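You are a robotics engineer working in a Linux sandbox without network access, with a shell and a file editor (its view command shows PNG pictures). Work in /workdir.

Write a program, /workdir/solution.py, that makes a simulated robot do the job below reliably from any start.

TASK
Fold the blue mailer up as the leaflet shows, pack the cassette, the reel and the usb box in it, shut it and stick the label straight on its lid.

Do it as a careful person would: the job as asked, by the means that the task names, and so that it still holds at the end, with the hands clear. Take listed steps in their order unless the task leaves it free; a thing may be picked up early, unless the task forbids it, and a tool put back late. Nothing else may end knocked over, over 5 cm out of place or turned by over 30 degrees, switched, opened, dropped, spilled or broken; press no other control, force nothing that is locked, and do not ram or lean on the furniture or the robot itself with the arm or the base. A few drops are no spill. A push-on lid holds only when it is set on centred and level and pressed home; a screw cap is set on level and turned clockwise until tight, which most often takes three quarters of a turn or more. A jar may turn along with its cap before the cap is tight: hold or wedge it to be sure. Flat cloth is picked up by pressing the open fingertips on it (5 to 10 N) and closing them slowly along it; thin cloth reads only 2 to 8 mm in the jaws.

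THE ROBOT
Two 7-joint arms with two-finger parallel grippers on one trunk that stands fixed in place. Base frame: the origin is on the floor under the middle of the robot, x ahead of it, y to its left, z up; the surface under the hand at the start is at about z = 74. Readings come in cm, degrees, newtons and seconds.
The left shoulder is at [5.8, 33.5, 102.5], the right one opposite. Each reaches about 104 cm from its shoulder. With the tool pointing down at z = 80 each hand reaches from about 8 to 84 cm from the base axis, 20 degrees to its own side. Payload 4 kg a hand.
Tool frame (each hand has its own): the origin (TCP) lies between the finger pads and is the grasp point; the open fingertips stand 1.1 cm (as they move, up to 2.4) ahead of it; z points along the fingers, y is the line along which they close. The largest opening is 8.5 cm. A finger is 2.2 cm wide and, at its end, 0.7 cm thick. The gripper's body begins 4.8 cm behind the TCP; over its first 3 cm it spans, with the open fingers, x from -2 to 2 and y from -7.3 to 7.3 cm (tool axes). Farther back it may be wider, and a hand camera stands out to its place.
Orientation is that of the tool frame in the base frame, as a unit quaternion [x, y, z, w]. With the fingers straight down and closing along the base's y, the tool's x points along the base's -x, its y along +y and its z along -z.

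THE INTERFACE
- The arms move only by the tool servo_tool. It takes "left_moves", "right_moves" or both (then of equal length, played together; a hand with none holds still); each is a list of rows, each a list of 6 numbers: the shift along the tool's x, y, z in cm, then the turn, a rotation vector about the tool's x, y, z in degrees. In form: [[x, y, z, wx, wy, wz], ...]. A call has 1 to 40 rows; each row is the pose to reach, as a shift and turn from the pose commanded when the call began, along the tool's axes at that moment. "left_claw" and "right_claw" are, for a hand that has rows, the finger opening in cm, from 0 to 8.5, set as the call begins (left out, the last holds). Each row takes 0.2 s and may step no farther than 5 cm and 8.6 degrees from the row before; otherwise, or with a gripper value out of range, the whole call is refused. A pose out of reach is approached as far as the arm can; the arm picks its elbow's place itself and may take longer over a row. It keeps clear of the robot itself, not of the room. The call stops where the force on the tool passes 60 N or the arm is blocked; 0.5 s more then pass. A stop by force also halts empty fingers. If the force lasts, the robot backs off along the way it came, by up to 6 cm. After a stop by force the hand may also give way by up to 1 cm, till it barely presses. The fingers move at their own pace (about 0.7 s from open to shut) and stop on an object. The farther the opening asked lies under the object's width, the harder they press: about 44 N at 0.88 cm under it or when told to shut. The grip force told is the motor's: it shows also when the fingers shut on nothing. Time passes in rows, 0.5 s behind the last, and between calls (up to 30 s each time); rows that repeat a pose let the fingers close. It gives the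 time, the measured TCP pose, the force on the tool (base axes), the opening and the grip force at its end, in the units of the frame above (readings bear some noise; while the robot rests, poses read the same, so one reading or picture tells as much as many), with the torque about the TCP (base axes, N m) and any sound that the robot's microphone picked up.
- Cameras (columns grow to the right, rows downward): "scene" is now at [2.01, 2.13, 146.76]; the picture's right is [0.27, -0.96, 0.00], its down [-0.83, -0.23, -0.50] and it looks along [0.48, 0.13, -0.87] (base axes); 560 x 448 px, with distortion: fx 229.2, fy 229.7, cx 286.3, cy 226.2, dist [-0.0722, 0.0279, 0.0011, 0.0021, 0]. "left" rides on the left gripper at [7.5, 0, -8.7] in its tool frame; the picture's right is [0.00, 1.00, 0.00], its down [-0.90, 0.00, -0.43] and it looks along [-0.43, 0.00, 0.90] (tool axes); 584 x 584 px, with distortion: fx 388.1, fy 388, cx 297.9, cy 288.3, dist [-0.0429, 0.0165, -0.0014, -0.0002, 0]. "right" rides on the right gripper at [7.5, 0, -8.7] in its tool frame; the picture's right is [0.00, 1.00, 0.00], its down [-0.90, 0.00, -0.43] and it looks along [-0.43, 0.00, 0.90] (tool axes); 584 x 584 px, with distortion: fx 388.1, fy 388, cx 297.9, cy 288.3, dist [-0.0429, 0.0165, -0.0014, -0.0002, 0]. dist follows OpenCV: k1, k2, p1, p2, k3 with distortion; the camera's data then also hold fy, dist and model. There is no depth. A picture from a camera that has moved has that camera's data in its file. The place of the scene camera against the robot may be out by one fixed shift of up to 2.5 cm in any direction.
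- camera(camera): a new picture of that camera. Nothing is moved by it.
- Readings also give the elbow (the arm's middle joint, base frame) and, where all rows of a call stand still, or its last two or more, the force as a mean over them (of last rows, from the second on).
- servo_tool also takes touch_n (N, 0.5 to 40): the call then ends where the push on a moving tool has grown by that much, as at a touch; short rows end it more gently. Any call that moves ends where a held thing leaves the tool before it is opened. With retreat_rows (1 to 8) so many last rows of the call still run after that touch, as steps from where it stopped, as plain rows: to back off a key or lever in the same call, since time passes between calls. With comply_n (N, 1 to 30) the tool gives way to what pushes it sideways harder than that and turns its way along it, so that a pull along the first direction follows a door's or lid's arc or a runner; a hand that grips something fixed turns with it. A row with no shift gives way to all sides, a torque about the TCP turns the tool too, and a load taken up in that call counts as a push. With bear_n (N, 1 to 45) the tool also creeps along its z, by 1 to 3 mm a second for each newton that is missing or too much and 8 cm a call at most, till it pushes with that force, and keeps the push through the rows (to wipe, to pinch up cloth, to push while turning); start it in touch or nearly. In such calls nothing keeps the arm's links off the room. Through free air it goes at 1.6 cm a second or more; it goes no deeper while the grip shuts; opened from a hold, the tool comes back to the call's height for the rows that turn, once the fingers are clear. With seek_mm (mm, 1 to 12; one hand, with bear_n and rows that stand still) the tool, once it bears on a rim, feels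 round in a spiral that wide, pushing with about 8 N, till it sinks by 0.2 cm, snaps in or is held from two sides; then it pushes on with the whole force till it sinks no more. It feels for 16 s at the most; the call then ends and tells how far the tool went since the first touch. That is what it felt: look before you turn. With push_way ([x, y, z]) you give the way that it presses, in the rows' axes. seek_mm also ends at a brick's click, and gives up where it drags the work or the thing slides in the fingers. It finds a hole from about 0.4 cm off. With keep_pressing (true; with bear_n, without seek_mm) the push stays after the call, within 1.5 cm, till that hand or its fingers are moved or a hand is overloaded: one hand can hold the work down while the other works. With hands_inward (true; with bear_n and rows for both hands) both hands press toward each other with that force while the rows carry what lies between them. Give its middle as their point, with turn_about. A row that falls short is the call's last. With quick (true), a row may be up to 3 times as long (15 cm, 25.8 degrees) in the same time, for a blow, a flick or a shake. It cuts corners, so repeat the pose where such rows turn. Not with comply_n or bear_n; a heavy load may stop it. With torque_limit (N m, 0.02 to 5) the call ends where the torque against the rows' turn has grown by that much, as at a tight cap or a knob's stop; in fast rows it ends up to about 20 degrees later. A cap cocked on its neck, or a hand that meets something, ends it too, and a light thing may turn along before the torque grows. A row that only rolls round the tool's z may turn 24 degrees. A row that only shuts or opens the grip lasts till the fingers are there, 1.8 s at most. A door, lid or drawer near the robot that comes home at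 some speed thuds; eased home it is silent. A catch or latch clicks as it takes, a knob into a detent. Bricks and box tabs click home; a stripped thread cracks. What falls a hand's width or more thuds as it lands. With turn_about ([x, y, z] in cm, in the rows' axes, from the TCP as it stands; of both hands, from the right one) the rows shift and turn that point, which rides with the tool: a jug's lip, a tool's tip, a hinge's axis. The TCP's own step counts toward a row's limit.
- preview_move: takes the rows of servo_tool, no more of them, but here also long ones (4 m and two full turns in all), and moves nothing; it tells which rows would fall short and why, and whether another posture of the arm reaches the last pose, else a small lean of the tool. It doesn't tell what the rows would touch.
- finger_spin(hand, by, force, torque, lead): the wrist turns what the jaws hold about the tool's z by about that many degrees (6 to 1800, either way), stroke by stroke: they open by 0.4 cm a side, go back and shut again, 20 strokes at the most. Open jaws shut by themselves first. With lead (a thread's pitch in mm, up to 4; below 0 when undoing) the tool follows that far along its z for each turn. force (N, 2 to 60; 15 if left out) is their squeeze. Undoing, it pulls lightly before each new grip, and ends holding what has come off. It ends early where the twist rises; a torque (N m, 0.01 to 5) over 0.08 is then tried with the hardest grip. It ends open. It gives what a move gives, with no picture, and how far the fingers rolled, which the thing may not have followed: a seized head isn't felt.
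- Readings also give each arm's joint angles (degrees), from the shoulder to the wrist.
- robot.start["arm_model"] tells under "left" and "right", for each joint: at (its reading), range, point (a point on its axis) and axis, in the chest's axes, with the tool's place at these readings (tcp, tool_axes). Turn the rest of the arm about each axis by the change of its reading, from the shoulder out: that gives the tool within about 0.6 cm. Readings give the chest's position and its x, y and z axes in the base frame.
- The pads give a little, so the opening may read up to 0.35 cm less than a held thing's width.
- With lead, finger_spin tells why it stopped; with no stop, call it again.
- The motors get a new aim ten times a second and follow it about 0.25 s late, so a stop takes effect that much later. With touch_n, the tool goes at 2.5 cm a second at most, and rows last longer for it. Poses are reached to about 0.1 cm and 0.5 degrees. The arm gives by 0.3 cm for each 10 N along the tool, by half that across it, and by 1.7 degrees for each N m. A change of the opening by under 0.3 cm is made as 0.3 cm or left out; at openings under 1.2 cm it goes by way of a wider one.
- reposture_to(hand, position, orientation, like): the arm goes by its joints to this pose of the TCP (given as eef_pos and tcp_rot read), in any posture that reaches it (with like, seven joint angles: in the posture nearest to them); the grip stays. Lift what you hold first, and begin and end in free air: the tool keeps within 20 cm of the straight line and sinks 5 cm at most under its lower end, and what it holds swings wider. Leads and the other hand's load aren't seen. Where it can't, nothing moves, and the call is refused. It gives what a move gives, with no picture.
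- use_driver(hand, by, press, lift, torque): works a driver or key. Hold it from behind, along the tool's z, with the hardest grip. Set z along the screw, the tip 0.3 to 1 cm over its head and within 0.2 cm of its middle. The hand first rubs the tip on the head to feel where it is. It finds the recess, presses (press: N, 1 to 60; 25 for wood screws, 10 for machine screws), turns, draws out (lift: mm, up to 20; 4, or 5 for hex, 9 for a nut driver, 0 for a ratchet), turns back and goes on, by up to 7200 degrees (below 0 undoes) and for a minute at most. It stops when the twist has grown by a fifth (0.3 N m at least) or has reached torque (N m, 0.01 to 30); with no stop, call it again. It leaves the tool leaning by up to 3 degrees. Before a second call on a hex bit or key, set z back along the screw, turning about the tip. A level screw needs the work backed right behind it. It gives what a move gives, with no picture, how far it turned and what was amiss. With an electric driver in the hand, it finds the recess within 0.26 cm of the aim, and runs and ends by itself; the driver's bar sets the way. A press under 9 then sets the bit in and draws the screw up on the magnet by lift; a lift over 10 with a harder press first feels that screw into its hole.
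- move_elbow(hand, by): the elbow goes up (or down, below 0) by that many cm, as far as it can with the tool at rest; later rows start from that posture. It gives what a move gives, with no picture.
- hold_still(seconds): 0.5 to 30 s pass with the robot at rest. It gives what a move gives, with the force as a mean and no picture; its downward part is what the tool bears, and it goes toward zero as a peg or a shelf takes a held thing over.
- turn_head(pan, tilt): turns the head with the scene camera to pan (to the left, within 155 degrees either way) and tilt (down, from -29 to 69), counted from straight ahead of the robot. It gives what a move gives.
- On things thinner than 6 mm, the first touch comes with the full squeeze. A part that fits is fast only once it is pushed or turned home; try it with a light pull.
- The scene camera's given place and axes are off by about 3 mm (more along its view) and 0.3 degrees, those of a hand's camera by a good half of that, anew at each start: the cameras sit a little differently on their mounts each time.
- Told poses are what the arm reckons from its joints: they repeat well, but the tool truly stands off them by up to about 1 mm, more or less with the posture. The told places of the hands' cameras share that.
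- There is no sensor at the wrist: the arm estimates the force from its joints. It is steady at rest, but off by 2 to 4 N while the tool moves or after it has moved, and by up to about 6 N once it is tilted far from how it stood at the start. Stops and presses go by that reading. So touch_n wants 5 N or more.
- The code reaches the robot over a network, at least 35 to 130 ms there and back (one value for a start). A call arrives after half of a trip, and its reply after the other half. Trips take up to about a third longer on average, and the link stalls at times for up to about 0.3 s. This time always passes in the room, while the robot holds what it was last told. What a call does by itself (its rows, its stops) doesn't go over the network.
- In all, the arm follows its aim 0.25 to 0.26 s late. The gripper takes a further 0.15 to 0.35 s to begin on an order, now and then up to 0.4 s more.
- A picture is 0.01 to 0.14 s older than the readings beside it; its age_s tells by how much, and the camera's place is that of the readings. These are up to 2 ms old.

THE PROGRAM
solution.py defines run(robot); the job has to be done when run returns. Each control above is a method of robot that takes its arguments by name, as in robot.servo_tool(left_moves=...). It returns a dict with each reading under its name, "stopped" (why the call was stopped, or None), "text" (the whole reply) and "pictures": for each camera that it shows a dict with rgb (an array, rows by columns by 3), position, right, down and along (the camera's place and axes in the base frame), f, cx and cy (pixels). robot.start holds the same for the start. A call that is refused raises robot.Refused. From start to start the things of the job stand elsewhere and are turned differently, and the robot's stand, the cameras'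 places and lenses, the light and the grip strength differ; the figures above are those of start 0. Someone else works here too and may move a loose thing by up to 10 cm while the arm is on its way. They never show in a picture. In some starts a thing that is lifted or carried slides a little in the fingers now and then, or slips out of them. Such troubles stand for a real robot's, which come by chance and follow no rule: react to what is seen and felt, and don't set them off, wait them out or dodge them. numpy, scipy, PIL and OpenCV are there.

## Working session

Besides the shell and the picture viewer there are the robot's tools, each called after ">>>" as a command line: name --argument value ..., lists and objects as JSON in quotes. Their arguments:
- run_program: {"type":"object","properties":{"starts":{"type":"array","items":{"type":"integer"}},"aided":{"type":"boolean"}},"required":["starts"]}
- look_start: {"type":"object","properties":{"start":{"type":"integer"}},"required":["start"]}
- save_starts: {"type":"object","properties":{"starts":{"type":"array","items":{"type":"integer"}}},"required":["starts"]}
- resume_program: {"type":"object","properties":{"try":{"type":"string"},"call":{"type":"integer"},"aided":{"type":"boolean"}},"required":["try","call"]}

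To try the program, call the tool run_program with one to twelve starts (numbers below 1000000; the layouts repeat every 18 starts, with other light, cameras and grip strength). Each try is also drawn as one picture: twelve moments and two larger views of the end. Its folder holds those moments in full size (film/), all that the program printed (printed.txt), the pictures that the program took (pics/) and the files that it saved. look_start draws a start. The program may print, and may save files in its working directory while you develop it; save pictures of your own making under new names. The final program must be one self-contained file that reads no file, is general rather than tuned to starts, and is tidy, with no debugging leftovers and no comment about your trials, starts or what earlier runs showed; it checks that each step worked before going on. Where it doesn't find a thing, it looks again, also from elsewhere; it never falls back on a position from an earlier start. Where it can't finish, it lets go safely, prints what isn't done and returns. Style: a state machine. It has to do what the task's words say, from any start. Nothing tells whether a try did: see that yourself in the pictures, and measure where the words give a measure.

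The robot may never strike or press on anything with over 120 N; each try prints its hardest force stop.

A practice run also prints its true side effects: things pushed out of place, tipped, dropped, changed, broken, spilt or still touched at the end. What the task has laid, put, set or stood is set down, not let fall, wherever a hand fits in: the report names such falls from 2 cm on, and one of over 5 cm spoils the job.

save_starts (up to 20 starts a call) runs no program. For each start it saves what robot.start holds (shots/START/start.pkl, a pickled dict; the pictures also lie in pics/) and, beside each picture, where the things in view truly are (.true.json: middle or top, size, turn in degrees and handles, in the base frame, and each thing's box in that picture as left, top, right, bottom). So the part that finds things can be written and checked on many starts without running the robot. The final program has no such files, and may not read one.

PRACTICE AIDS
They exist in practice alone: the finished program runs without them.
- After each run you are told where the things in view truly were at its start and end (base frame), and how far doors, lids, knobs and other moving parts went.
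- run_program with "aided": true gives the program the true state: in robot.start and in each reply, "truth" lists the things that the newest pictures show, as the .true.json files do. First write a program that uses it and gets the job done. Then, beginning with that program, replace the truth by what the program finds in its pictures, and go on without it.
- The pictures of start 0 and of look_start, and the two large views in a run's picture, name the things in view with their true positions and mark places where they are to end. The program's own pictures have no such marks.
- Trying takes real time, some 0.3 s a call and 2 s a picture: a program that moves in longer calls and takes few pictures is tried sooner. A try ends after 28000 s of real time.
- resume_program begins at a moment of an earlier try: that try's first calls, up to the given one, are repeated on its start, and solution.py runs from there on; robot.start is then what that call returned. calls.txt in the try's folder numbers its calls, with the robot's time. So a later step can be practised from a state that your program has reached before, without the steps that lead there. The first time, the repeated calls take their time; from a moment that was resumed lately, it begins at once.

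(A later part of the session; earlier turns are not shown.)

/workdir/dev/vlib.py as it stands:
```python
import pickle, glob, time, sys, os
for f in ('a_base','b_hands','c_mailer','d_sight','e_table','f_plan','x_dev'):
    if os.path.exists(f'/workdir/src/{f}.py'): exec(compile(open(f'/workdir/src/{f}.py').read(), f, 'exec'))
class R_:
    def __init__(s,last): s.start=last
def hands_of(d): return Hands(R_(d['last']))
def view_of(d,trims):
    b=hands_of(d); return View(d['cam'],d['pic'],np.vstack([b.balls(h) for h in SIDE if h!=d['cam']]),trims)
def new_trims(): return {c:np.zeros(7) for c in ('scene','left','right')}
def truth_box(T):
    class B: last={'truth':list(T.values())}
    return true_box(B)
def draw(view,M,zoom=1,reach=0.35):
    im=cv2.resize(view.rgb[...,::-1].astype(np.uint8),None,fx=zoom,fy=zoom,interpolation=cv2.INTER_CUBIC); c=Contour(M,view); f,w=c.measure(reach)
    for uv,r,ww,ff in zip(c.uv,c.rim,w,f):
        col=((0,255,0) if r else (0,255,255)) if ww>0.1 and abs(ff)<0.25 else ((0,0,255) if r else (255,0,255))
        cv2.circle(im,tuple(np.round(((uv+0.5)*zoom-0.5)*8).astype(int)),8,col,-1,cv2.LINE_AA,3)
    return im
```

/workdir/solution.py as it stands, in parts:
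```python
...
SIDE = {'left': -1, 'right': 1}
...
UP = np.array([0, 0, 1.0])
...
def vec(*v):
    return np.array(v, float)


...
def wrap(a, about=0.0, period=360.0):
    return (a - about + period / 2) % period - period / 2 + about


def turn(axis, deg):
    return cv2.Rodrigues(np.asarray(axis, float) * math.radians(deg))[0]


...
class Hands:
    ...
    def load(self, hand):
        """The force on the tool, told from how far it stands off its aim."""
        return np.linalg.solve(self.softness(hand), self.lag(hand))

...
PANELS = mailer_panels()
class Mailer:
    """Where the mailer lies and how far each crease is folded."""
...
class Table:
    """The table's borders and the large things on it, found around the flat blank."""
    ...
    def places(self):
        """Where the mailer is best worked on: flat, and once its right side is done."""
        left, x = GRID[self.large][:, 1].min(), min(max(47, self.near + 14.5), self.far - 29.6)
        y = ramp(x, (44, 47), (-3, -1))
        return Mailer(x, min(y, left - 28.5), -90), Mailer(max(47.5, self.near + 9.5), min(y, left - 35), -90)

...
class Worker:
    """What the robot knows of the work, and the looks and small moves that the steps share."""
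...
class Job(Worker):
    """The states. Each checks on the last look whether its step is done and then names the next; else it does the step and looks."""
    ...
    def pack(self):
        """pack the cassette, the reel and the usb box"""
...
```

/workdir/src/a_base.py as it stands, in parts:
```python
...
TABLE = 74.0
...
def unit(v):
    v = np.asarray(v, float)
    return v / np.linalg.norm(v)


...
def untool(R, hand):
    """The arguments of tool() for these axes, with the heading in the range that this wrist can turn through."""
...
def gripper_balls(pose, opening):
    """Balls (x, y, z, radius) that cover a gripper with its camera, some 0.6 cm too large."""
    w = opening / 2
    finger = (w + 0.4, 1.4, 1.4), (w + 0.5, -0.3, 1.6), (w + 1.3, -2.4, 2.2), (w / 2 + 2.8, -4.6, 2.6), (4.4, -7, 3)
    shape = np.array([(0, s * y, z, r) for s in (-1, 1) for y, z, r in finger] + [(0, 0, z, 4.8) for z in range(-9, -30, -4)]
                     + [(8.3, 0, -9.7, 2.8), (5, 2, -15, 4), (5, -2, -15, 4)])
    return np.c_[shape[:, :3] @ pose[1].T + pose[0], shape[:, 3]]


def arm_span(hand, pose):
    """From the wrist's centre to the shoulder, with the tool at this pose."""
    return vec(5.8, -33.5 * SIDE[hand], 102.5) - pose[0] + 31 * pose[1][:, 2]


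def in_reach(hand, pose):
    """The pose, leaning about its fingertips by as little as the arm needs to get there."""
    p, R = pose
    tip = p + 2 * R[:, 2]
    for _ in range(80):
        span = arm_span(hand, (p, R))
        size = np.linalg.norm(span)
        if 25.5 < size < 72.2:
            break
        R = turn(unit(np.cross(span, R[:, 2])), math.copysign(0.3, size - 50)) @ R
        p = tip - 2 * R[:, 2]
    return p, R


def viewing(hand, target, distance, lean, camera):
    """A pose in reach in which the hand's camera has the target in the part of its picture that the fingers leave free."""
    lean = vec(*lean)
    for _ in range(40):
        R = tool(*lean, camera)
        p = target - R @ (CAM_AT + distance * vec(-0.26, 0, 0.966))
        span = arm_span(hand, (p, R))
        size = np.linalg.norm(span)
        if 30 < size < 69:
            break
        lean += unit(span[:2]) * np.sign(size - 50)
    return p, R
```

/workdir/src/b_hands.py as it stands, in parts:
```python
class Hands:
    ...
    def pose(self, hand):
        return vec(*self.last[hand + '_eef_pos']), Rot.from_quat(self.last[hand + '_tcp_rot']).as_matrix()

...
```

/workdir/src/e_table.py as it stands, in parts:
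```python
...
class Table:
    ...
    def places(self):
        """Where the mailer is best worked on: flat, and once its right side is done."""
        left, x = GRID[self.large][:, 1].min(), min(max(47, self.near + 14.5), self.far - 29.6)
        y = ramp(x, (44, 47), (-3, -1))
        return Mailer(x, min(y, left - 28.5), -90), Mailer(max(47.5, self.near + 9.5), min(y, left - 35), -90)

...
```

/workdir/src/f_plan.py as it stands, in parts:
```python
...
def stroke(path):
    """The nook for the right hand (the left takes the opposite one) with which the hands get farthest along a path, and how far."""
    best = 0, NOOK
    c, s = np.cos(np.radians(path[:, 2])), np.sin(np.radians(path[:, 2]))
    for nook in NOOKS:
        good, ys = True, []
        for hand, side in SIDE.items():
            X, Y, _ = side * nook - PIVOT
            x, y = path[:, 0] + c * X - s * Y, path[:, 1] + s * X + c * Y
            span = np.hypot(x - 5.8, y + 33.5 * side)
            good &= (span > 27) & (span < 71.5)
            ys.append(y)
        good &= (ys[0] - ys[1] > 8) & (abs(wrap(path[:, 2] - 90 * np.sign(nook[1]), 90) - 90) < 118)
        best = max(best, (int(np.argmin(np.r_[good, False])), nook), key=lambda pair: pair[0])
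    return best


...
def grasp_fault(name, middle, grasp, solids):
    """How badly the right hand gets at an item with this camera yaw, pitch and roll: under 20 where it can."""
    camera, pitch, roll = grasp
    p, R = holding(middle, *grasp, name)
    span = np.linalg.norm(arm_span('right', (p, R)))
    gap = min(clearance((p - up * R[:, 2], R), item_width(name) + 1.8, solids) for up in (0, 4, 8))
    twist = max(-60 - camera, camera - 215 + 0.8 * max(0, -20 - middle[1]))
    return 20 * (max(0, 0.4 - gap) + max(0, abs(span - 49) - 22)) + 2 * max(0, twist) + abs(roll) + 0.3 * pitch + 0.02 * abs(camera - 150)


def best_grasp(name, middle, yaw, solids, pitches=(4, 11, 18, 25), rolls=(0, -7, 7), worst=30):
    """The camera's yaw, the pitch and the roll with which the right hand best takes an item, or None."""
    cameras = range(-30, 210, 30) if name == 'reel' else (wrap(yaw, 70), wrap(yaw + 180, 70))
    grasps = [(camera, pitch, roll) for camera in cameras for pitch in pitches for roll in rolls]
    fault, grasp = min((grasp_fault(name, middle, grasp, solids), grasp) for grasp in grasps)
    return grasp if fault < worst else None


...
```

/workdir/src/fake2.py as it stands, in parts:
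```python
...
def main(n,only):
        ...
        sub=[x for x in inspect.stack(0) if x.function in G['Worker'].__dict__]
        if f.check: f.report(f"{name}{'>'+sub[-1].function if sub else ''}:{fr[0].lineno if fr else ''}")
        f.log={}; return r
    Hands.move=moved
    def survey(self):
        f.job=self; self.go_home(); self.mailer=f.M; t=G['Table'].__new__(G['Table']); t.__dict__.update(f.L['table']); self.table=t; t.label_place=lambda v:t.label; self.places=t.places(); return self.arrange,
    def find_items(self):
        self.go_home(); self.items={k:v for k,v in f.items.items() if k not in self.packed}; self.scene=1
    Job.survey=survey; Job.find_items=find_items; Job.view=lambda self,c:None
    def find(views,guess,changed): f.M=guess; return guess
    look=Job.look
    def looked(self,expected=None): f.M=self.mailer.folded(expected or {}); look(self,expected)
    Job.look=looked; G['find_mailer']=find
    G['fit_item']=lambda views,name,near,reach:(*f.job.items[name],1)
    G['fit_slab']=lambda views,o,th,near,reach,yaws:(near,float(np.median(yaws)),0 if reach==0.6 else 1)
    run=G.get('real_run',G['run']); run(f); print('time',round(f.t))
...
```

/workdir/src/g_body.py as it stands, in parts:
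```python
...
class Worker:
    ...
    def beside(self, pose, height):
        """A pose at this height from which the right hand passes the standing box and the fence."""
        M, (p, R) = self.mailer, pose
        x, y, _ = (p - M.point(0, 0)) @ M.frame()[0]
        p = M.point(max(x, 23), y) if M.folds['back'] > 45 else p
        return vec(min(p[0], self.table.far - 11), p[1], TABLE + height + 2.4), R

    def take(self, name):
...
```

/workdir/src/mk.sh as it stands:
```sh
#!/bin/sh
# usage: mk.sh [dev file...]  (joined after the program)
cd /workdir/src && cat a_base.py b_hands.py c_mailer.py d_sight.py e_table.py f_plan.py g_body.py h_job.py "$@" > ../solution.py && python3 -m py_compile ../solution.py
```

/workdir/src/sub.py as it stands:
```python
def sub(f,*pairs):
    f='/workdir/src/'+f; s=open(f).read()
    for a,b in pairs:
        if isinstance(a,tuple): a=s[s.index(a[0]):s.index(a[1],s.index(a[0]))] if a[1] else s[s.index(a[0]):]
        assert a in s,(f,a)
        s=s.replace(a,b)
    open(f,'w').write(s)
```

```bash
cd /workdir/src && cat > x_hook.py <<'E'


# ---- development hook: logs, truth comparison, resume
import pickle, zlib, base64, sys, time, traceback
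OPT = dict(override=True, stop=None, resume=None)
NAMES = {'back wall': 'back', 'front wall': 'front', 'tuck flap': 'tuck'}
for _h in SIDE:
    NAMES.update({f'{_h} outer wall': f'{_h} outer', f'{_h} wall top': f'{_h} top', f'{_h} inner wall': f'{_h} inner', f'{_h} lid wing': f'{_h} wing'})
PIV = {'back': (0, 5.65), 'front': (0, -5.65), 'left outer': (-9.32, 0), 'right outer': (9.32, 0)}
def short(n): return ''.join(w[0] for w in n.split()).upper() if ' ' in n else n
def true_mailer(T, old):
    m = T['blue mailer']; src = [(0, 0)]; dst = [m['centre'][:2]]
    for n, q in PIV.items():
        if n in T: src.append(q); dst.append(T[n]['pivot'][:2])
    src = np.array(src, float); dst = np.array(dst, float)
    s = src - src.mean(0); d = dst - dst.mean(0); a0 = math.radians(m['yaw'])
    a = math.degrees(math.atan2((s[:, 0] * d[:, 1] - s[:, 1] * d[:, 0]).sum() + 60 * math.sin(a0), (s * d).sum() + 60 * math.cos(a0)))
    c = dst.mean(0) - turn(UP, a)[:2, :2] @ src.mean(0)
    return Mailer(c[0], c[1], wrap(a, old.yaw), {**old.folds, **{n: t['now'] for n, t in T.items() if n in PANELS and 'now' in t}})
class Spy:
    def __init__(s, robot, first):
        s.robot, s.start, s.Refused, s.n, s.servo, s.T, s.when, s.lines, s.t, s.job = robot, robot.start, robot.Refused, first, first, {}, {}, [], 0, None
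    def log(s, *a): s.lines.append(' '.join(map(str, a)))
    def fresh(s, since): return {k: v for k, v in s.T.items() if s.when[k] >= since}
    def __getattr__(s, name):
        def call(**k):
            f = sys._getframe(1); chain = []
            while f:
                if f.f_code.co_name in Job.__dict__ or f.f_code.co_name in Worker.__dict__: chain.append(f'{f.f_code.co_name}:{f.f_lineno}')
                f = f.f_back
            s.n += 1
            try: r = getattr(s.robot, name)(**k)
            except s.Refused as e: s.log(' ', s.n, name, 'REFUSED', e); raise
            was = dict(s.T)
            for t in r.get('truth') or []:
                n = t['name'].replace('blue mailer ', ''); n = NAMES.get(n, n); s.T[n] = t; s.when[n] = s.n
            if name != 'camera' and 'left_eef_pos' in r:
                s.servo, s.t = s.n, r['time_s']; j = lambda v, d=0: ','.join(f'{x:.{d}f}' for x in v)
                hs = [h for h in SIDE if h + '_moves' in k or np.linalg.norm(r[h + '_wrist_force']) > 8 or k.get('hand') == h]
                ch = ' '.join(f"{short(n)}={t['now']:.0f}" for n, t in s.T.items() if 'now' in t and n in was and abs(t['now'] - was[n]['now']) > 1.5)
                ch += ''.join(f" {short(n)}@{j(t['centre'], 1)},{t.get('yaw')}t{t.get('tilt')}" for n, t in s.T.items() if n not in PANELS and 'centre' in t and n in was
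                              and (np.linalg.norm(vec(*t['centre']) - was[n]['centre']) > 0.25 or abs(t.get('yaw', 0) - was[n].get('yaw', 0)) > 1.5))
                s.log(' ', s.n, f'{s.t:.0f}s', '<'.join(chain[:2]), ' '.join(f"{h[0]}[{j(r[h + '_eef_pos'], 1)}]F[{j(r[h + '_wrist_force'])}]w{r[h + '_gripper_width']:.1f}" for h in hs),
                      '|', ch, r['stopped'] or '', ' '.join(re.findall('heard.*|.*out of reach.*', r['text']))[:150])
                s.joints.append((s.n, r['left_joint angles'], r['right_joint angles']))
            return r
        return call
real_run = run
def run(robot):
    res = OPT['resume'] and pickle.loads(zlib.decompress(base64.b64decode(OPT['resume'])))
    spy = Spy(robot, res['call'] if res else 0); spy.joints = []; looks, states, G = [], [], globals()
    view0, find0, init0, items0 = Worker.view, G['find_mailer'], Worker.__init__, Worker.find_items
    def init(self, robot):
        init0(self, robot); spy.job = self
    def view(self, camera):
        v = view0(self, camera); v.call = spy.n; looks.append(dict(kind='view', call=spy.n, camera=camera, balls=v.balls, trims={k: t.copy() for k, t in self.trims.items()}, by=sys._getframe(1).f_code.co_name, T=spy.fresh(spy.n))); return v
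    def find(views, guess, changed, *a, **k):
        t0 = time.process_time(); err = None
        try: M = find0(views, guess, changed, *a, **k)
        except Failed as e: M, err = guess, e
        T = spy.fresh(views[0].call); pack = lambda m: (m.x, m.y, m.yaw, dict(m.folds))
        rec = dict(kind='look', calls=[v.call for v in views], guess=pack(guess), changed=dict(changed), found=pack(M), T=T, state=states[-1]['state'] if states else None); looks.append(rec)
        line = f'LOOK {views[0].call} {M.x:.1f},{M.y:.1f},{M.yaw:.1f} ' + ' '.join(f'{short(n)}={a:.0f}' for n, a in M.folds.items() if abs(a) > 0.6) + f' cpu{time.process_time() - t0:.1f} {err or ""}'
        if 'blue mailer' in T:
            W = true_mailer(T, M); rec['true'] = pack(W)
            bad = {n: W.folds[n] - M.folds[n] for n in PANELS if abs(W.folds[n] - M.folds[n]) > 2.5}
            line += f' || off {W.x - M.x:.2f},{W.y - M.y:.2f},{W.yaw - M.yaw:.1f} ' + ' '.join(f'{short(n)}{d:+.0f}' for n, d in bad.items())
            if OPT['override'] and (err or max(abs(W.x - M.x), abs(W.y - M.y), abs(W.yaw - M.yaw) / 4) > 0.3 or any(abs(d) > 5 for d in bad.values())):
                M, err, line = W, None, line + ' OVERRIDE'
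        spy.log(line)
        if err: raise err
        return M
    def find_items(self):
        n0 = spy.n; items0(self); T = spy.fresh(n0)
        spy.log('ITEMS', *[f"{short(n)}:{m[0]:.1f},{m[1]:.1f},{a:.0f}" + (f"(off {T[n]['centre'][0] - m[0]:.1f},{T[n]['centre'][1] - m[1]:.1f},{wrap(T[n]['yaw'] - a, 0, 180) * (n != 'reel'):.0f})" if n in T else '') for n, (m, a) in self.items.items()])
    Worker.__init__, Worker.view, G['find_mailer'], Worker.find_items = init, view, find, find_items
    def save():
        open('log.txt', 'w').write('\n'.join(spy.lines) + '\n'); pickle.dump(dict(looks=looks, states=states, joints=spy.joints, T=spy.T), open('dev.pkl', 'wb'))
    def traced(name, fn):
        def step(self, *args):
            if res and not states:
                self.trims.update(res['trims']); self.mailer = Mailer(*res['mailer']); self.table = Table.__new__(Table); self.table.__dict__.update(pickle.loads(zlib.decompress(res['table'])))
                self.places = self.table.places(); self.__dict__.update(res['rest']); states.append(res)
                self.scene = self.view('scene') if res['state'][0] == 'arrange' else None
                return (getattr(self, res['state'][0]), *res['state'][1:])
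            M = self.mailer
            states.append(dict(call=spy.servo, state=(name, *args), trims={k: t.copy() for k, t in self.trims.items()}, mailer=M and (M.x, M.y, M.yaw, dict(M.folds)), table=self.table and zlib.compress(pickle.dumps(self.table.__dict__)),
                               rest=pickle.loads(pickle.dumps({k: v for k, v in self.__dict__.items() if k not in ('hands', 'trims', 'mailer', 'table', 'places', 'scene')}))))
            spy.log('STATE', len(states) - 1, name, *args, f'call {spy.servo} t {spy.t:.0f}'); save()
            if OPT['stop'] and ' '.join((name, *args)).startswith(OPT['stop']): return None
            try: return fn(self, *args)
            except (Failed, robot.Refused) as e: spy.log('FAILED', e); raise
        step.__doc__ = fn.__doc__; step.__name__ = name
        return step
    for name, fn in list(Job.__dict__.items()):
        if callable(fn) and fn.__doc__ and fn.__doc__[0].islower(): setattr(Job, name, traced(name, fn))
    try: real_run(spy)
    except Exception: spy.log(traceback.format_exc()); print(traceback.format_exc()[-400:])
    finally: save()
E
cat > dev.sh <<'E'
#!/bin/sh
# usage: dev.sh "override=True, stop='pack'" [run folder, state index]   builds solution.py with the hook
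cd /workdir/src && python3 - "$@" <<'P'
import sys,pickle,zlib,base64
s=f'OPT.update({sys.argv[1]})\n'
if len(sys.argv)>2:
    st=pickle.load(open(f'/workdir/runs/{sys.argv[2]}/dev.pkl','rb'))['states'][int(sys.argv[3])]
    s+=f"OPT['resume'] = {base64.b64encode(zlib.compress(pickle.dumps(st))).decode()!r}\n"; print('resume at call',st['call'],st['state'])
open('x_opt.py','w').write(s)
P
./mk.sh x_hook.py x_opt.py
E
chmod +x dev.sh; ./dev.sh "stop='front_wall'"; cd /tmp; (ENV=1 python3 /workdir/src/fake2.py 0,2,4 > f_a.txt 2>&1 &) ; ENV=1 python3 /workdir/src/fake2.py 6,8,10 > f_b.txt 2>&1; sleep 10; cat f_a.txt f_b.txt | cut -c1-200 | grep -v "far/"
```

```text
LAYOUT 0
63 park>take:1093: r:FENCE/link+ 0.0[24.4,25.3,3.0]
64 park>take:1093: r:FENCE/link+ -0.3[24.6,25.3,0.0]
65 park>take:1093: r:FENCE/link+ 0.0[24.6,25.3,0.0]
204 ear:1214: l:LEAFLET/box 0.4
Trying to pack the cassette, the reel and the usb box: the usb box lies out of the fingers' reach
Trying to pack the cassette, the reel and the usb box: the usb box lies out of the fingers' reach
Trying to pack the cassette, the reel and the usb box: the usb box lies out of the fingers' reach
Trying to pack the cassette, the reel and the usb box: the usb box lies out of the fingers' reach
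Trying to pack the cassette, the reel and the usb box: the usb box lies out of the fingers' reach
Trying to pack the cassette, the reel and the usb box: the usb box lies out of the fingers' reach
Trying to pack the cassette, the reel and the usb box: the usb box lies out of the fingers' reach
Trying to pack the cassette, the reel and the usb box: the usb box lies out of the fingers' reach
Trying to pack the cassette, the reel and the usb box: the usb box lies out of the fingers' reach
Trying to pack the cassette, the reel and the usb box: the usb box lies out of the fingers' reach
Trying to pack the cassette, the reel and the usb box: the usb box lies out of the fingers' reach
Trying to pack the cassette, the reel and the usb box: the usb box lies out of the fingers' reach
Trying to pack the cassette, the reel and the usb box: the usb box lies out of the fingers' reach
Not done: pack the cassette, the reel and the usb box, and all that comes after it.
time 452
LAYOUT 2
115 back_wall:1162: r:FENCE/cam 0.1[12.0,24.7,0.6]
355 look>look:871: r:joint/7 0.4
Trying to pack the cassette, the reel and the usb box: the reel lies out of the fingers' reach
Trying to pack the cassette, the reel and the usb box: the reel lies out of the fingers' reach
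Trying to pack the cassette, the reel and the usb box: the reel lies out of the fingers' reach
Trying to pack the cassette, the reel and the usb box: the reel lies out of the fingers' reach
Trying to pack the cassette, the reel and the usb box: the reel lies out of the fingers' reach
Trying to pack the cassette, the reel and the usb box: the reel lies out of the fingers' reach
Trying to pack the cassette, the reel and the usb box: the reel lies out of the fingers' reach
Trying to pack the cassette, the reel and the usb box: the reel lies out of the fingers' reach
Trying to pack the cassette, the reel and the usb box: the reel lies out of the fingers' reach
Trying to pack the cassette, the reel and the usb box: the reel lies out of the fingers' reach
Trying to pack the cassette, the reel and the usb box: the reel lies out of the fingers' reach
Not done: pack the cassette, the reel and the usb box, and all that comes after it.
time 495
LAYOUT 4
34 slide:1114: r:UNREACHED/ -0.1[15.1,7.0,0.0], r:joint/3 0.0[15.1,7.0,0.0], r:joint/7 0.0[15.1,7.0,0.0]
40 look>look:871: r:UNREACHED/ -0.2[13.6,2.0,23.2], r:joint/1 0.0[14.9,6.3,18.7]
43 park>take:1093: r:joint/7 0.0[17.2,16.4,20.0]
50 park:1096: r:UNREACHED/ -0.3[27.5,23.4,3.7], r:joint/1 0.0[20.2,18.8,4.0]
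108 back_wall:1162: r:FENCE/cam 0.1[12.0,24.7,0.6]
200 ear:1214: l:LEAFLET/box 0.1[-16.7,10.8,9.4]
335 roll_side:1301: r:joint/4 0.4
339 roll_side:1310: r:near/ 0.4
343 roll_side:1313: r:near/ 0.4
345 roll_side:1316: r:joint/4 0.3
347 roll_side:1317: r:joint/4 0.3, r:near/ 0.4
349 look>look:871: r:joint/7 0.0[16.2,-2.3,18.3]
526 tuck:1370: r:joint/2 0.0[5.2,4.9,17.0]
577 wing:1397: l:LEAFLET/body -0.5[-16.7,12.6,12.6]
649 fetch_label:1469: r:FEEDER/tip- 0.0[-41.6,-11.0,7.9]
time 720
LAYOUT 6
625 fetch_label:1469: r:FEEDER/tip- 0.2[-39.5,-0.1,7.9]
time 697
LAYOUT 8
148 back_wall:1162: r:FENCE/cam 0.1[12.0,24.7,0.6]
389 look>look:871: r:joint/7 0.3
483 pack>take:1339: r:FENCE/cam 0.4
519 pack>set_down:1344: r:reel/tip- 0.2
Trying to pack the cassette, the reel and the usb box: the reel lies out of the fingers' reach
Trying to pack the cassette, the reel and the usb box: the reel lies out of the fingers' reach
Trying to pack the cassette, the reel and the usb box: the reel lies out of the fingers' reach
Trying to pack the cassette, the reel and the usb box: the reel lies out of the fingers' reach
Trying to pack the cassette, the reel and the usb box: the reel lies out of the fingers' reach
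Trying to pack the cassette, the reel and the usb box: the reel lies out of the fingers' reach
Trying to pack the cassette, the reel and the usb box: the reel lies out of the fingers' reach
Trying to pack the cassette, the reel and the usb box: the reel lies out of the fingers' reach
Trying to pack the cassette, the reel and the usb box: the reel lies out of the fingers' reach
Trying to pack the cassette, the reel and the usb box: the reel lies out of the fingers' reach
Trying to pack the cassette, the reel and the usb box: the reel lies out of the fingers' reach
Not done: pack the cassette, the reel and the usb box, and all that comes after it.
time 534
LAYOUT 10
226 ear:1214: l:LEAFLET/body -0.1[-13.7,10.8,3.4]
547 tuck:1370: r:joint/2 0.0[5.2,4.9,17.0]
671 fetch_label:1469: r:FEEDER/tip- 0.1[-38.6,-7.4,7.9]
time 741
```

```bash
cd /workdir; cat > /tmp/j7.py <<'E'
exec(open('/workdir/dev/vlib.py').read())
for n in (18,20,21,24,26):
    D,T,am=pickle.load(open(f'/workdir/runs/045_start{n}/data.pkl','rb'))
    out=[]
    for d in D:
        if d['cam']=='right':
            b=hands_of(d); p,R=b.pose('right'); sp=arm_span('right',(p,R)); az=math.degrees(math.atan2(-sp[1],-sp[0])); a=untool(R,'right')
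            q=d['last']['right_joint angles']; out.append(f"h-az {a[2]-az:.0f} az {az:.0f} sp {np.linalg.norm(sp):.0f} q1,3,5,7 {q[0]:.0f},{q[2]:.0f},{q[4]:.0f},{q[6]:.0f}")
    print(n,' | '.join(out))
print(am['right']['range'])
E
python3 /tmp/j7.py
```

```text
18 h-az 128 az 52 sp 53 q1,3,5,7 21,-48,28,106 | h-az 39 az 51 sp 55 q1,3,5,7 34,-26,15,28 | h-az 115 az 20 sp 57 q1,3,5,7 7,-21,14,104 | h-az 129 az 6 sp 69 q1,3,5,7 -1,-20,16,122 | h-az 118 az 17 sp 42 q1,3,5,7 -5,-26,12,107
20 h-az 139 az 41 sp 54 q1,3,5,7 5,-60,36,110 | h-az 49 az 41 sp 56 q1,3,5,7 19,-36,20,33 | h-az 129 az 5 sp 63 q1,3,5,7 -10,-34,26,114 | h-az 118 az 17 sp 36 q1,3,5,7 -23,-46,15,102 | h-az 121 az 14 sp 50 q1,3,5,7 -12,-39,24,100
21 h-az 152 az 28 sp 58 q1,3,5,7 -6,-71,47,118 | h-az 61 az 29 sp 59 q1,3,5,7 3,-51,32,38 | h-az 132 az 3 sp 56 q1,3,5,7 -28,-60,42,100 | h-az 124 az 12 sp 69 q1,3,5,7 -4,-54,48,105 | h-az 133 az 2 sp 47 q1,3,5,7 -39,-65,40,96
24 h-az 143 az 37 sp 54 q1,3,5,7 2,-59,35,115 | h-az 53 az 37 sp 56 q1,3,5,7 16,-35,19,38 | h-az 123 az 12 sp 64 q1,3,5,7 -3,-35,27,108 | h-az 121 az 14 sp 69 q1,3,5,7 4,-33,30,110 | h-az 130 az 5 sp 45 q1,3,5,7 -26,-42,22,109
26 h-az 140 az 40 sp 45 q1,3,5,7 -3,-56,20,121 | h-az 50 az 40 sp 47 q1,3,5,7 14,-33,11,39 | h-az 118 az 17 sp 66 q1,3,5,7 7,-24,19,108 | h-az 121 az 14 sp 38 q1,3,5,7 -13,-32,11,110 | h-az 110 az 25 sp 55 q1,3,5,7 8,-28,19,95
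[[-175.0, 175.0], [-126.0, 126.0], [-175.0, 175.0], [2.0, 145.0], [-175.0, 175.0], [-117.0, 117.0], [-175.0, 175.0]]
```

```bash
cd /workdir/src && python3 - <<'E'
from sub import sub
sub('a_base.py',("(4.4, -7, 3)","(3.8 + 0.28 * w, -7.4, 3)"),
('''def in_reach(''','''def twist(hand, span, camera):
    """How far the camera's heading lies from the way that the arm points, toward the end of the wrist's range at 180."""
    return SIDE[hand] * (camera - np.degrees(np.arctan2(-span[1], -span[0])))


def in_reach('''),
('''        if 30 < size < 69:
            break
        lean += unit(span[:2]) * np.sign(size - 50)
''','''        if not 30 < size < 69:
            lean += unit(span[:2]) * np.sign(size - 50)
        elif twist(hand, span, camera) > 165:
            camera -= 2 * SIDE[hand]
        else:
            break
'''),
('''    lean = vec(*lean)
    for _ in range(40):''','''    lean, camera = vec(*lean), wrap(camera, 60 * SIDE[hand])
    for _ in range(80):'''))
sub('f_plan.py',('''            span = np.hypot(x - 5.8, y + 33.5 * side)
            good &= (span > 27) & (span < 71.5)
''','''            span = np.array([5.8 - x, -33.5 * side - y])
            camera = wrap(path[:, 2] - 90 * side * np.sign(nook[1]), 90 * side)
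            good &= (abs(np.hypot(*span) - 49.2) < 22.3) & (twist(hand, span, camera) < 178) & (abs(camera - 90 * side) < 118)
'''),
("        good &= (ys[0] - ys[1] > 8) & (abs(wrap(path[:, 2] - 90 * np.sign(nook[1]), 90) - 90) < 118)","        good &= ys[0] - ys[1] > 8"),
("    span = np.linalg.norm(arm_span('right', (p, R)))\n","    span = arm_span('right', (p, R))\n"),
(("    twist = max(-60","def best_grasp"),'''    wound = max(0, -60 - camera, twist('right', span, camera) - 182)
    return 20 * (max(0, 0.4 - gap) + max(0, abs(np.linalg.norm(span) - 49) - 22)) + 2 * wound + abs(roll) + 0.3 * pitch + 0.02 * abs(camera - 150)


'''))
sub('fake2.py',("Job.view=lambda self,c:None","Job.view=lambda self,c:1"))
sub('x_hook.py',("except (Failed, robot.Refused) as e: spy.log('FAILED', e); raise","""except (Failed, robot.Refused) as e:
                spy.log('FAILED', e); spy.fails += 1
                if spy.fails > OPT['fails']: print(e); return None
                raise"""),("spy.joints = [];","spy.joints = []; spy.fails = 0;"),("resume=None)","resume=None, fails=2)"))
E
./mk.sh; python3 /workdir/dev/plan1.py 0,1,2,3,4,5,6,7,8,9,10,11; cd /tmp; (ENV=1 python3 /workdir/src/fake2.py 0,2 > f_a.txt 2>&1 &) ; ENV=1 python3 /workdir/src/fake2.py 4,8 > f_b.txt 2>&1; sleep 5; cat f_a.txt f_b.txt | cut -c1-200 | grep -v "far/"|uniq
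```

```text
0 usb[44,4,0] ree[150,4,0] slide16 cas[91,4,7] P90,4,0 P180,4,0 P150,4,0 1s
1 slide13 slide34 usb[68,4,0] ree[150,4,0] P0,4,0 P-10,4,0 P150,4,0 1s
2 cas[52,4,0] ree[150,4,0] slide42 usb[198,4,-7] P180,4,0 P0,4,0 P150,4,0 1s
3 usb[52,4,0] slide19 cas[150,4,0] ree[150,4,0] P180,4,0 P180,4,0 P150,4,0 1s
4 slide20 slide38 usb[171,4,0] ree[150,4,0] P180,4,0 P-53,4,0 P150,4,0 1s
5 cas[32,4,0] slide20 ree[150,4,0] P164,4,0 P0,4,0 P150,4,0 1s
6 slide6 usb[152,4,0] cas[110,4,7] ree[150,4,0] P90,4,0 P180,4,0 P150,4,0 0s
7 slide14 slide36 usb[167,11,0] cas[18,4,0] P180,11,0 P90,4,0 P150,4,0 1s
8 usb[138,4,0] cas[143,4,0] ree[150,4,0] slide20 cas[180,4,0] ree[150,4,0] P180,4,0 P90,4,0 P120,4,0 1s
9 ree[150,4,0] slide10 usb[121,4,0] cas[83,4,0] P180,4,0 P90,4,0 P120,4,0 1s
10 usb[36,4,0] slide15 slide33 slide36 cas[160,4,0] P90,4,0 P90,4,0 P150,4,0 2s
11 slide18 slide37 usb[66,4,0] cas[158,4,0] ree[150,4,0] P90,4,0 P0,4,0 P150,4,0 1s
LAYOUT 0
204 ear:1223: l:LEAFLET/box 0.4
509 tuck:1379: r:joint/2 0.2[5.2,4.9,17.0]
633 fetch_label:1478: r:FEEDER/tip- 0.1[-50.3,-10.5,7.9]
time 705
LAYOUT 2
115 back_wall:1171: r:FENCE/cam 0.1[12.0,24.7,0.6]
356 look>look:880: r:joint/7 0.4
515 tuck:1379: r:joint/2 0.1[5.2,4.9,17.0]
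599 shut:1446: l:UNREACHED/ -0.1[0.7,10.4,4.0], l:joint/7 0.0[-4.2,10.2,7.9]
600 shut:1447: l:joint/7 0.1[0.7,7.6,2.5]
622 shut:1457: l:UNREACHED/ -0.1[0.7,10.4,4.0], l:joint/7 0.0[0.7,8.4,2.5]
636 fetch_label:1478: r:FEEDER/tip- 0.1[-44.3,-15.6,7.9]
time 708
LAYOUT 4
34 slide:1123: r:UNREACHED/ -0.1[15.1,7.0,0.0], r:joint/3 0.0[15.1,7.0,0.0], r:joint/7 0.0[15.1,7.0,0.0]
40 look>look:880: r:UNREACHED/ -0.2[13.6,2.0,23.2], r:joint/1 0.0[14.9,6.3,18.7]
43 park>take:1102: r:joint/7 0.0[17.2,16.4,20.0]
50 park:1105: r:UNREACHED/ -0.3[27.5,23.4,3.7], r:joint/1 0.0[20.2,18.8,4.0]
108 back_wall:1171: r:FENCE/cam 0.1[12.0,24.7,0.6]
200 ear:1223: l:LEAFLET/box 0.1[-16.7,10.8,9.4]
335 roll_side:1310: r:joint/4 0.4
339 roll_side:1319: r:near/ 0.4
343 roll_side:1322: r:near/ 0.4
345 roll_side:1325: r:joint/4 0.3
347 roll_side:1326: r:joint/4 0.3, r:near/ 0.4
349 look>look:880: r:joint/7 0.0[16.2,-2.3,18.3]
512 tuck:1379: r:joint/2 0.0[5.2,4.9,17.0]
564 wing:1406: l:LEAFLET/body -0.5[-16.7,12.6,12.6]
635 fetch_label:1478: r:FEEDER/tip- 0.0[-41.6,-11.0,7.9]
time 706
LAYOUT 8
148 back_wall:1171: r:FENCE/cam 0.1[12.0,24.7,0.6]
389 look>look:880: r:joint/7 0.3
525 pack:1352: r:UNREACHED/ -0.1[23.0,0.0,9.6], r:joint/1 0.0[23.0,-2.5,4.9], r:joint/3 0.0[20.3,0.0,9.6], r:joint/4 0.3, r:joint/7 0.0[23.1,-7.5,4.6]
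526 pack>set_down:1353: r:joint/7 0.2
531 look>look:880: r:UNREACHED/ -0.1[13.6,-3.0,23.2], r:joint/1 0.0[10.2,-2.2,19.6], r:joint/7 0.0[3.3,-0.6,12.6]
539 tuck:1377: r:UNREACHED/ -0.1[14.1,-2.3,22.9], r:joint/1 0.0[14.1,-2.3,22.9], r:joint/6 0.0[10.7,7.7,22.0], r:joint/7 0.0[14.6,-1.6,22.5]
540 tuck:1378: r:joint/6 0.2
544 tuck:1379: r:UNREACHED/ -1.8[5.2,4.9,17.0], r:joint/1 0.0[5.2,4.9,18.0], r:joint/2 0.0[5.2,4.9,17.0], r:joint/4 0.0[5.2,5.0,18.3], r:joint/6 0.0[5.2,6.0,19.5], r:joint/7 0.0[5.2,6.3,19.6]
552 tuck:1381: r:UNREACHED/ -1.7[5.2,4.8,17.1]
553 tuck:1382: r:UNREACHED/ -0.9[5.2,5.1,18.6]
555 tuck:1383: r:joint/1 0.0[13.0,2.2,20.2]
560 look>look:880: r:UNREACHED/ -0.8[15.0,0.7,21.1], r:joint/1 0.0[15.0,0.7,21.1]
567 wing:1406: r:UNREACHED/ -0.1[15.4,-2.1,22.1], r:joint/1 0.0[15.4,-2.1,22.1], r:joint/7 0.0[20.6,0.6,18.6]
583 wing:1415: r:joint/1 0.4
588 look>look:880: r:UNREACHED/ -0.1[13.6,-3.0,23.2], r:joint/1 0.0[16.0,-3.2,21.2], r:joint/7 0.0[18.3,-3.4,19.2]
591 wing>grip_wall:1404: r:joint/3 0.0[14.6,-4.8,14.7]
595 wing:1406: l:LEAFLET/body -1.2[-16.7,12.6,12.6]
613 wing>leave_wall:1416: r:joint/7 0.0[15.6,-5.2,11.7]
616 look>look:880: r:UNREACHED/ -0.2[15.6,-4.1,19.3], r:joint/1 0.0[17.6,-5.1,15.5], r:joint/3 0.0[18.3,-5.5,14.3]
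619 shut:1443: r:UNREACHED/ -0.0[13.6,-2.2,23.3], r:joint/7 0.0[13.6,-2.2,23.3]
654 look>look:880: r:UNREACHED/ -0.1[13.6,-3.0,23.2], r:joint/1 0.0[13.6,-3.0,23.2], r:joint/7 0.0[12.8,-3.5,21.9]
667 fetch_label:1478: r:FEEDER/tip- 0.2
time 740
```

```bash
cd /workdir/src && python3 - <<'E'
from sub import sub
sub('e_table.py',("Mailer(max(47.5, self.near + 9.5), min(y, left - 35), -90)","Mailer(max(min(47.5, x + 1), self.near + 9.5), min(y, left - 35), -90)"))
sub('g_body.py',("        return vec(min(p[0], self.table.far - 11), p[1], TABLE + height + 2.4), R\n",
"""        p = vec(min(p[0], self.table.far - 11), p[1], TABLE + height + 2.4)
        return p, turn(UP, min(0, 160 - twist('right', arm_span('right', (p, R)), untool(R, 'right')[2]))) @ R
"""))
E
./dev.sh "fails=2"
```

```text
(no output)
```

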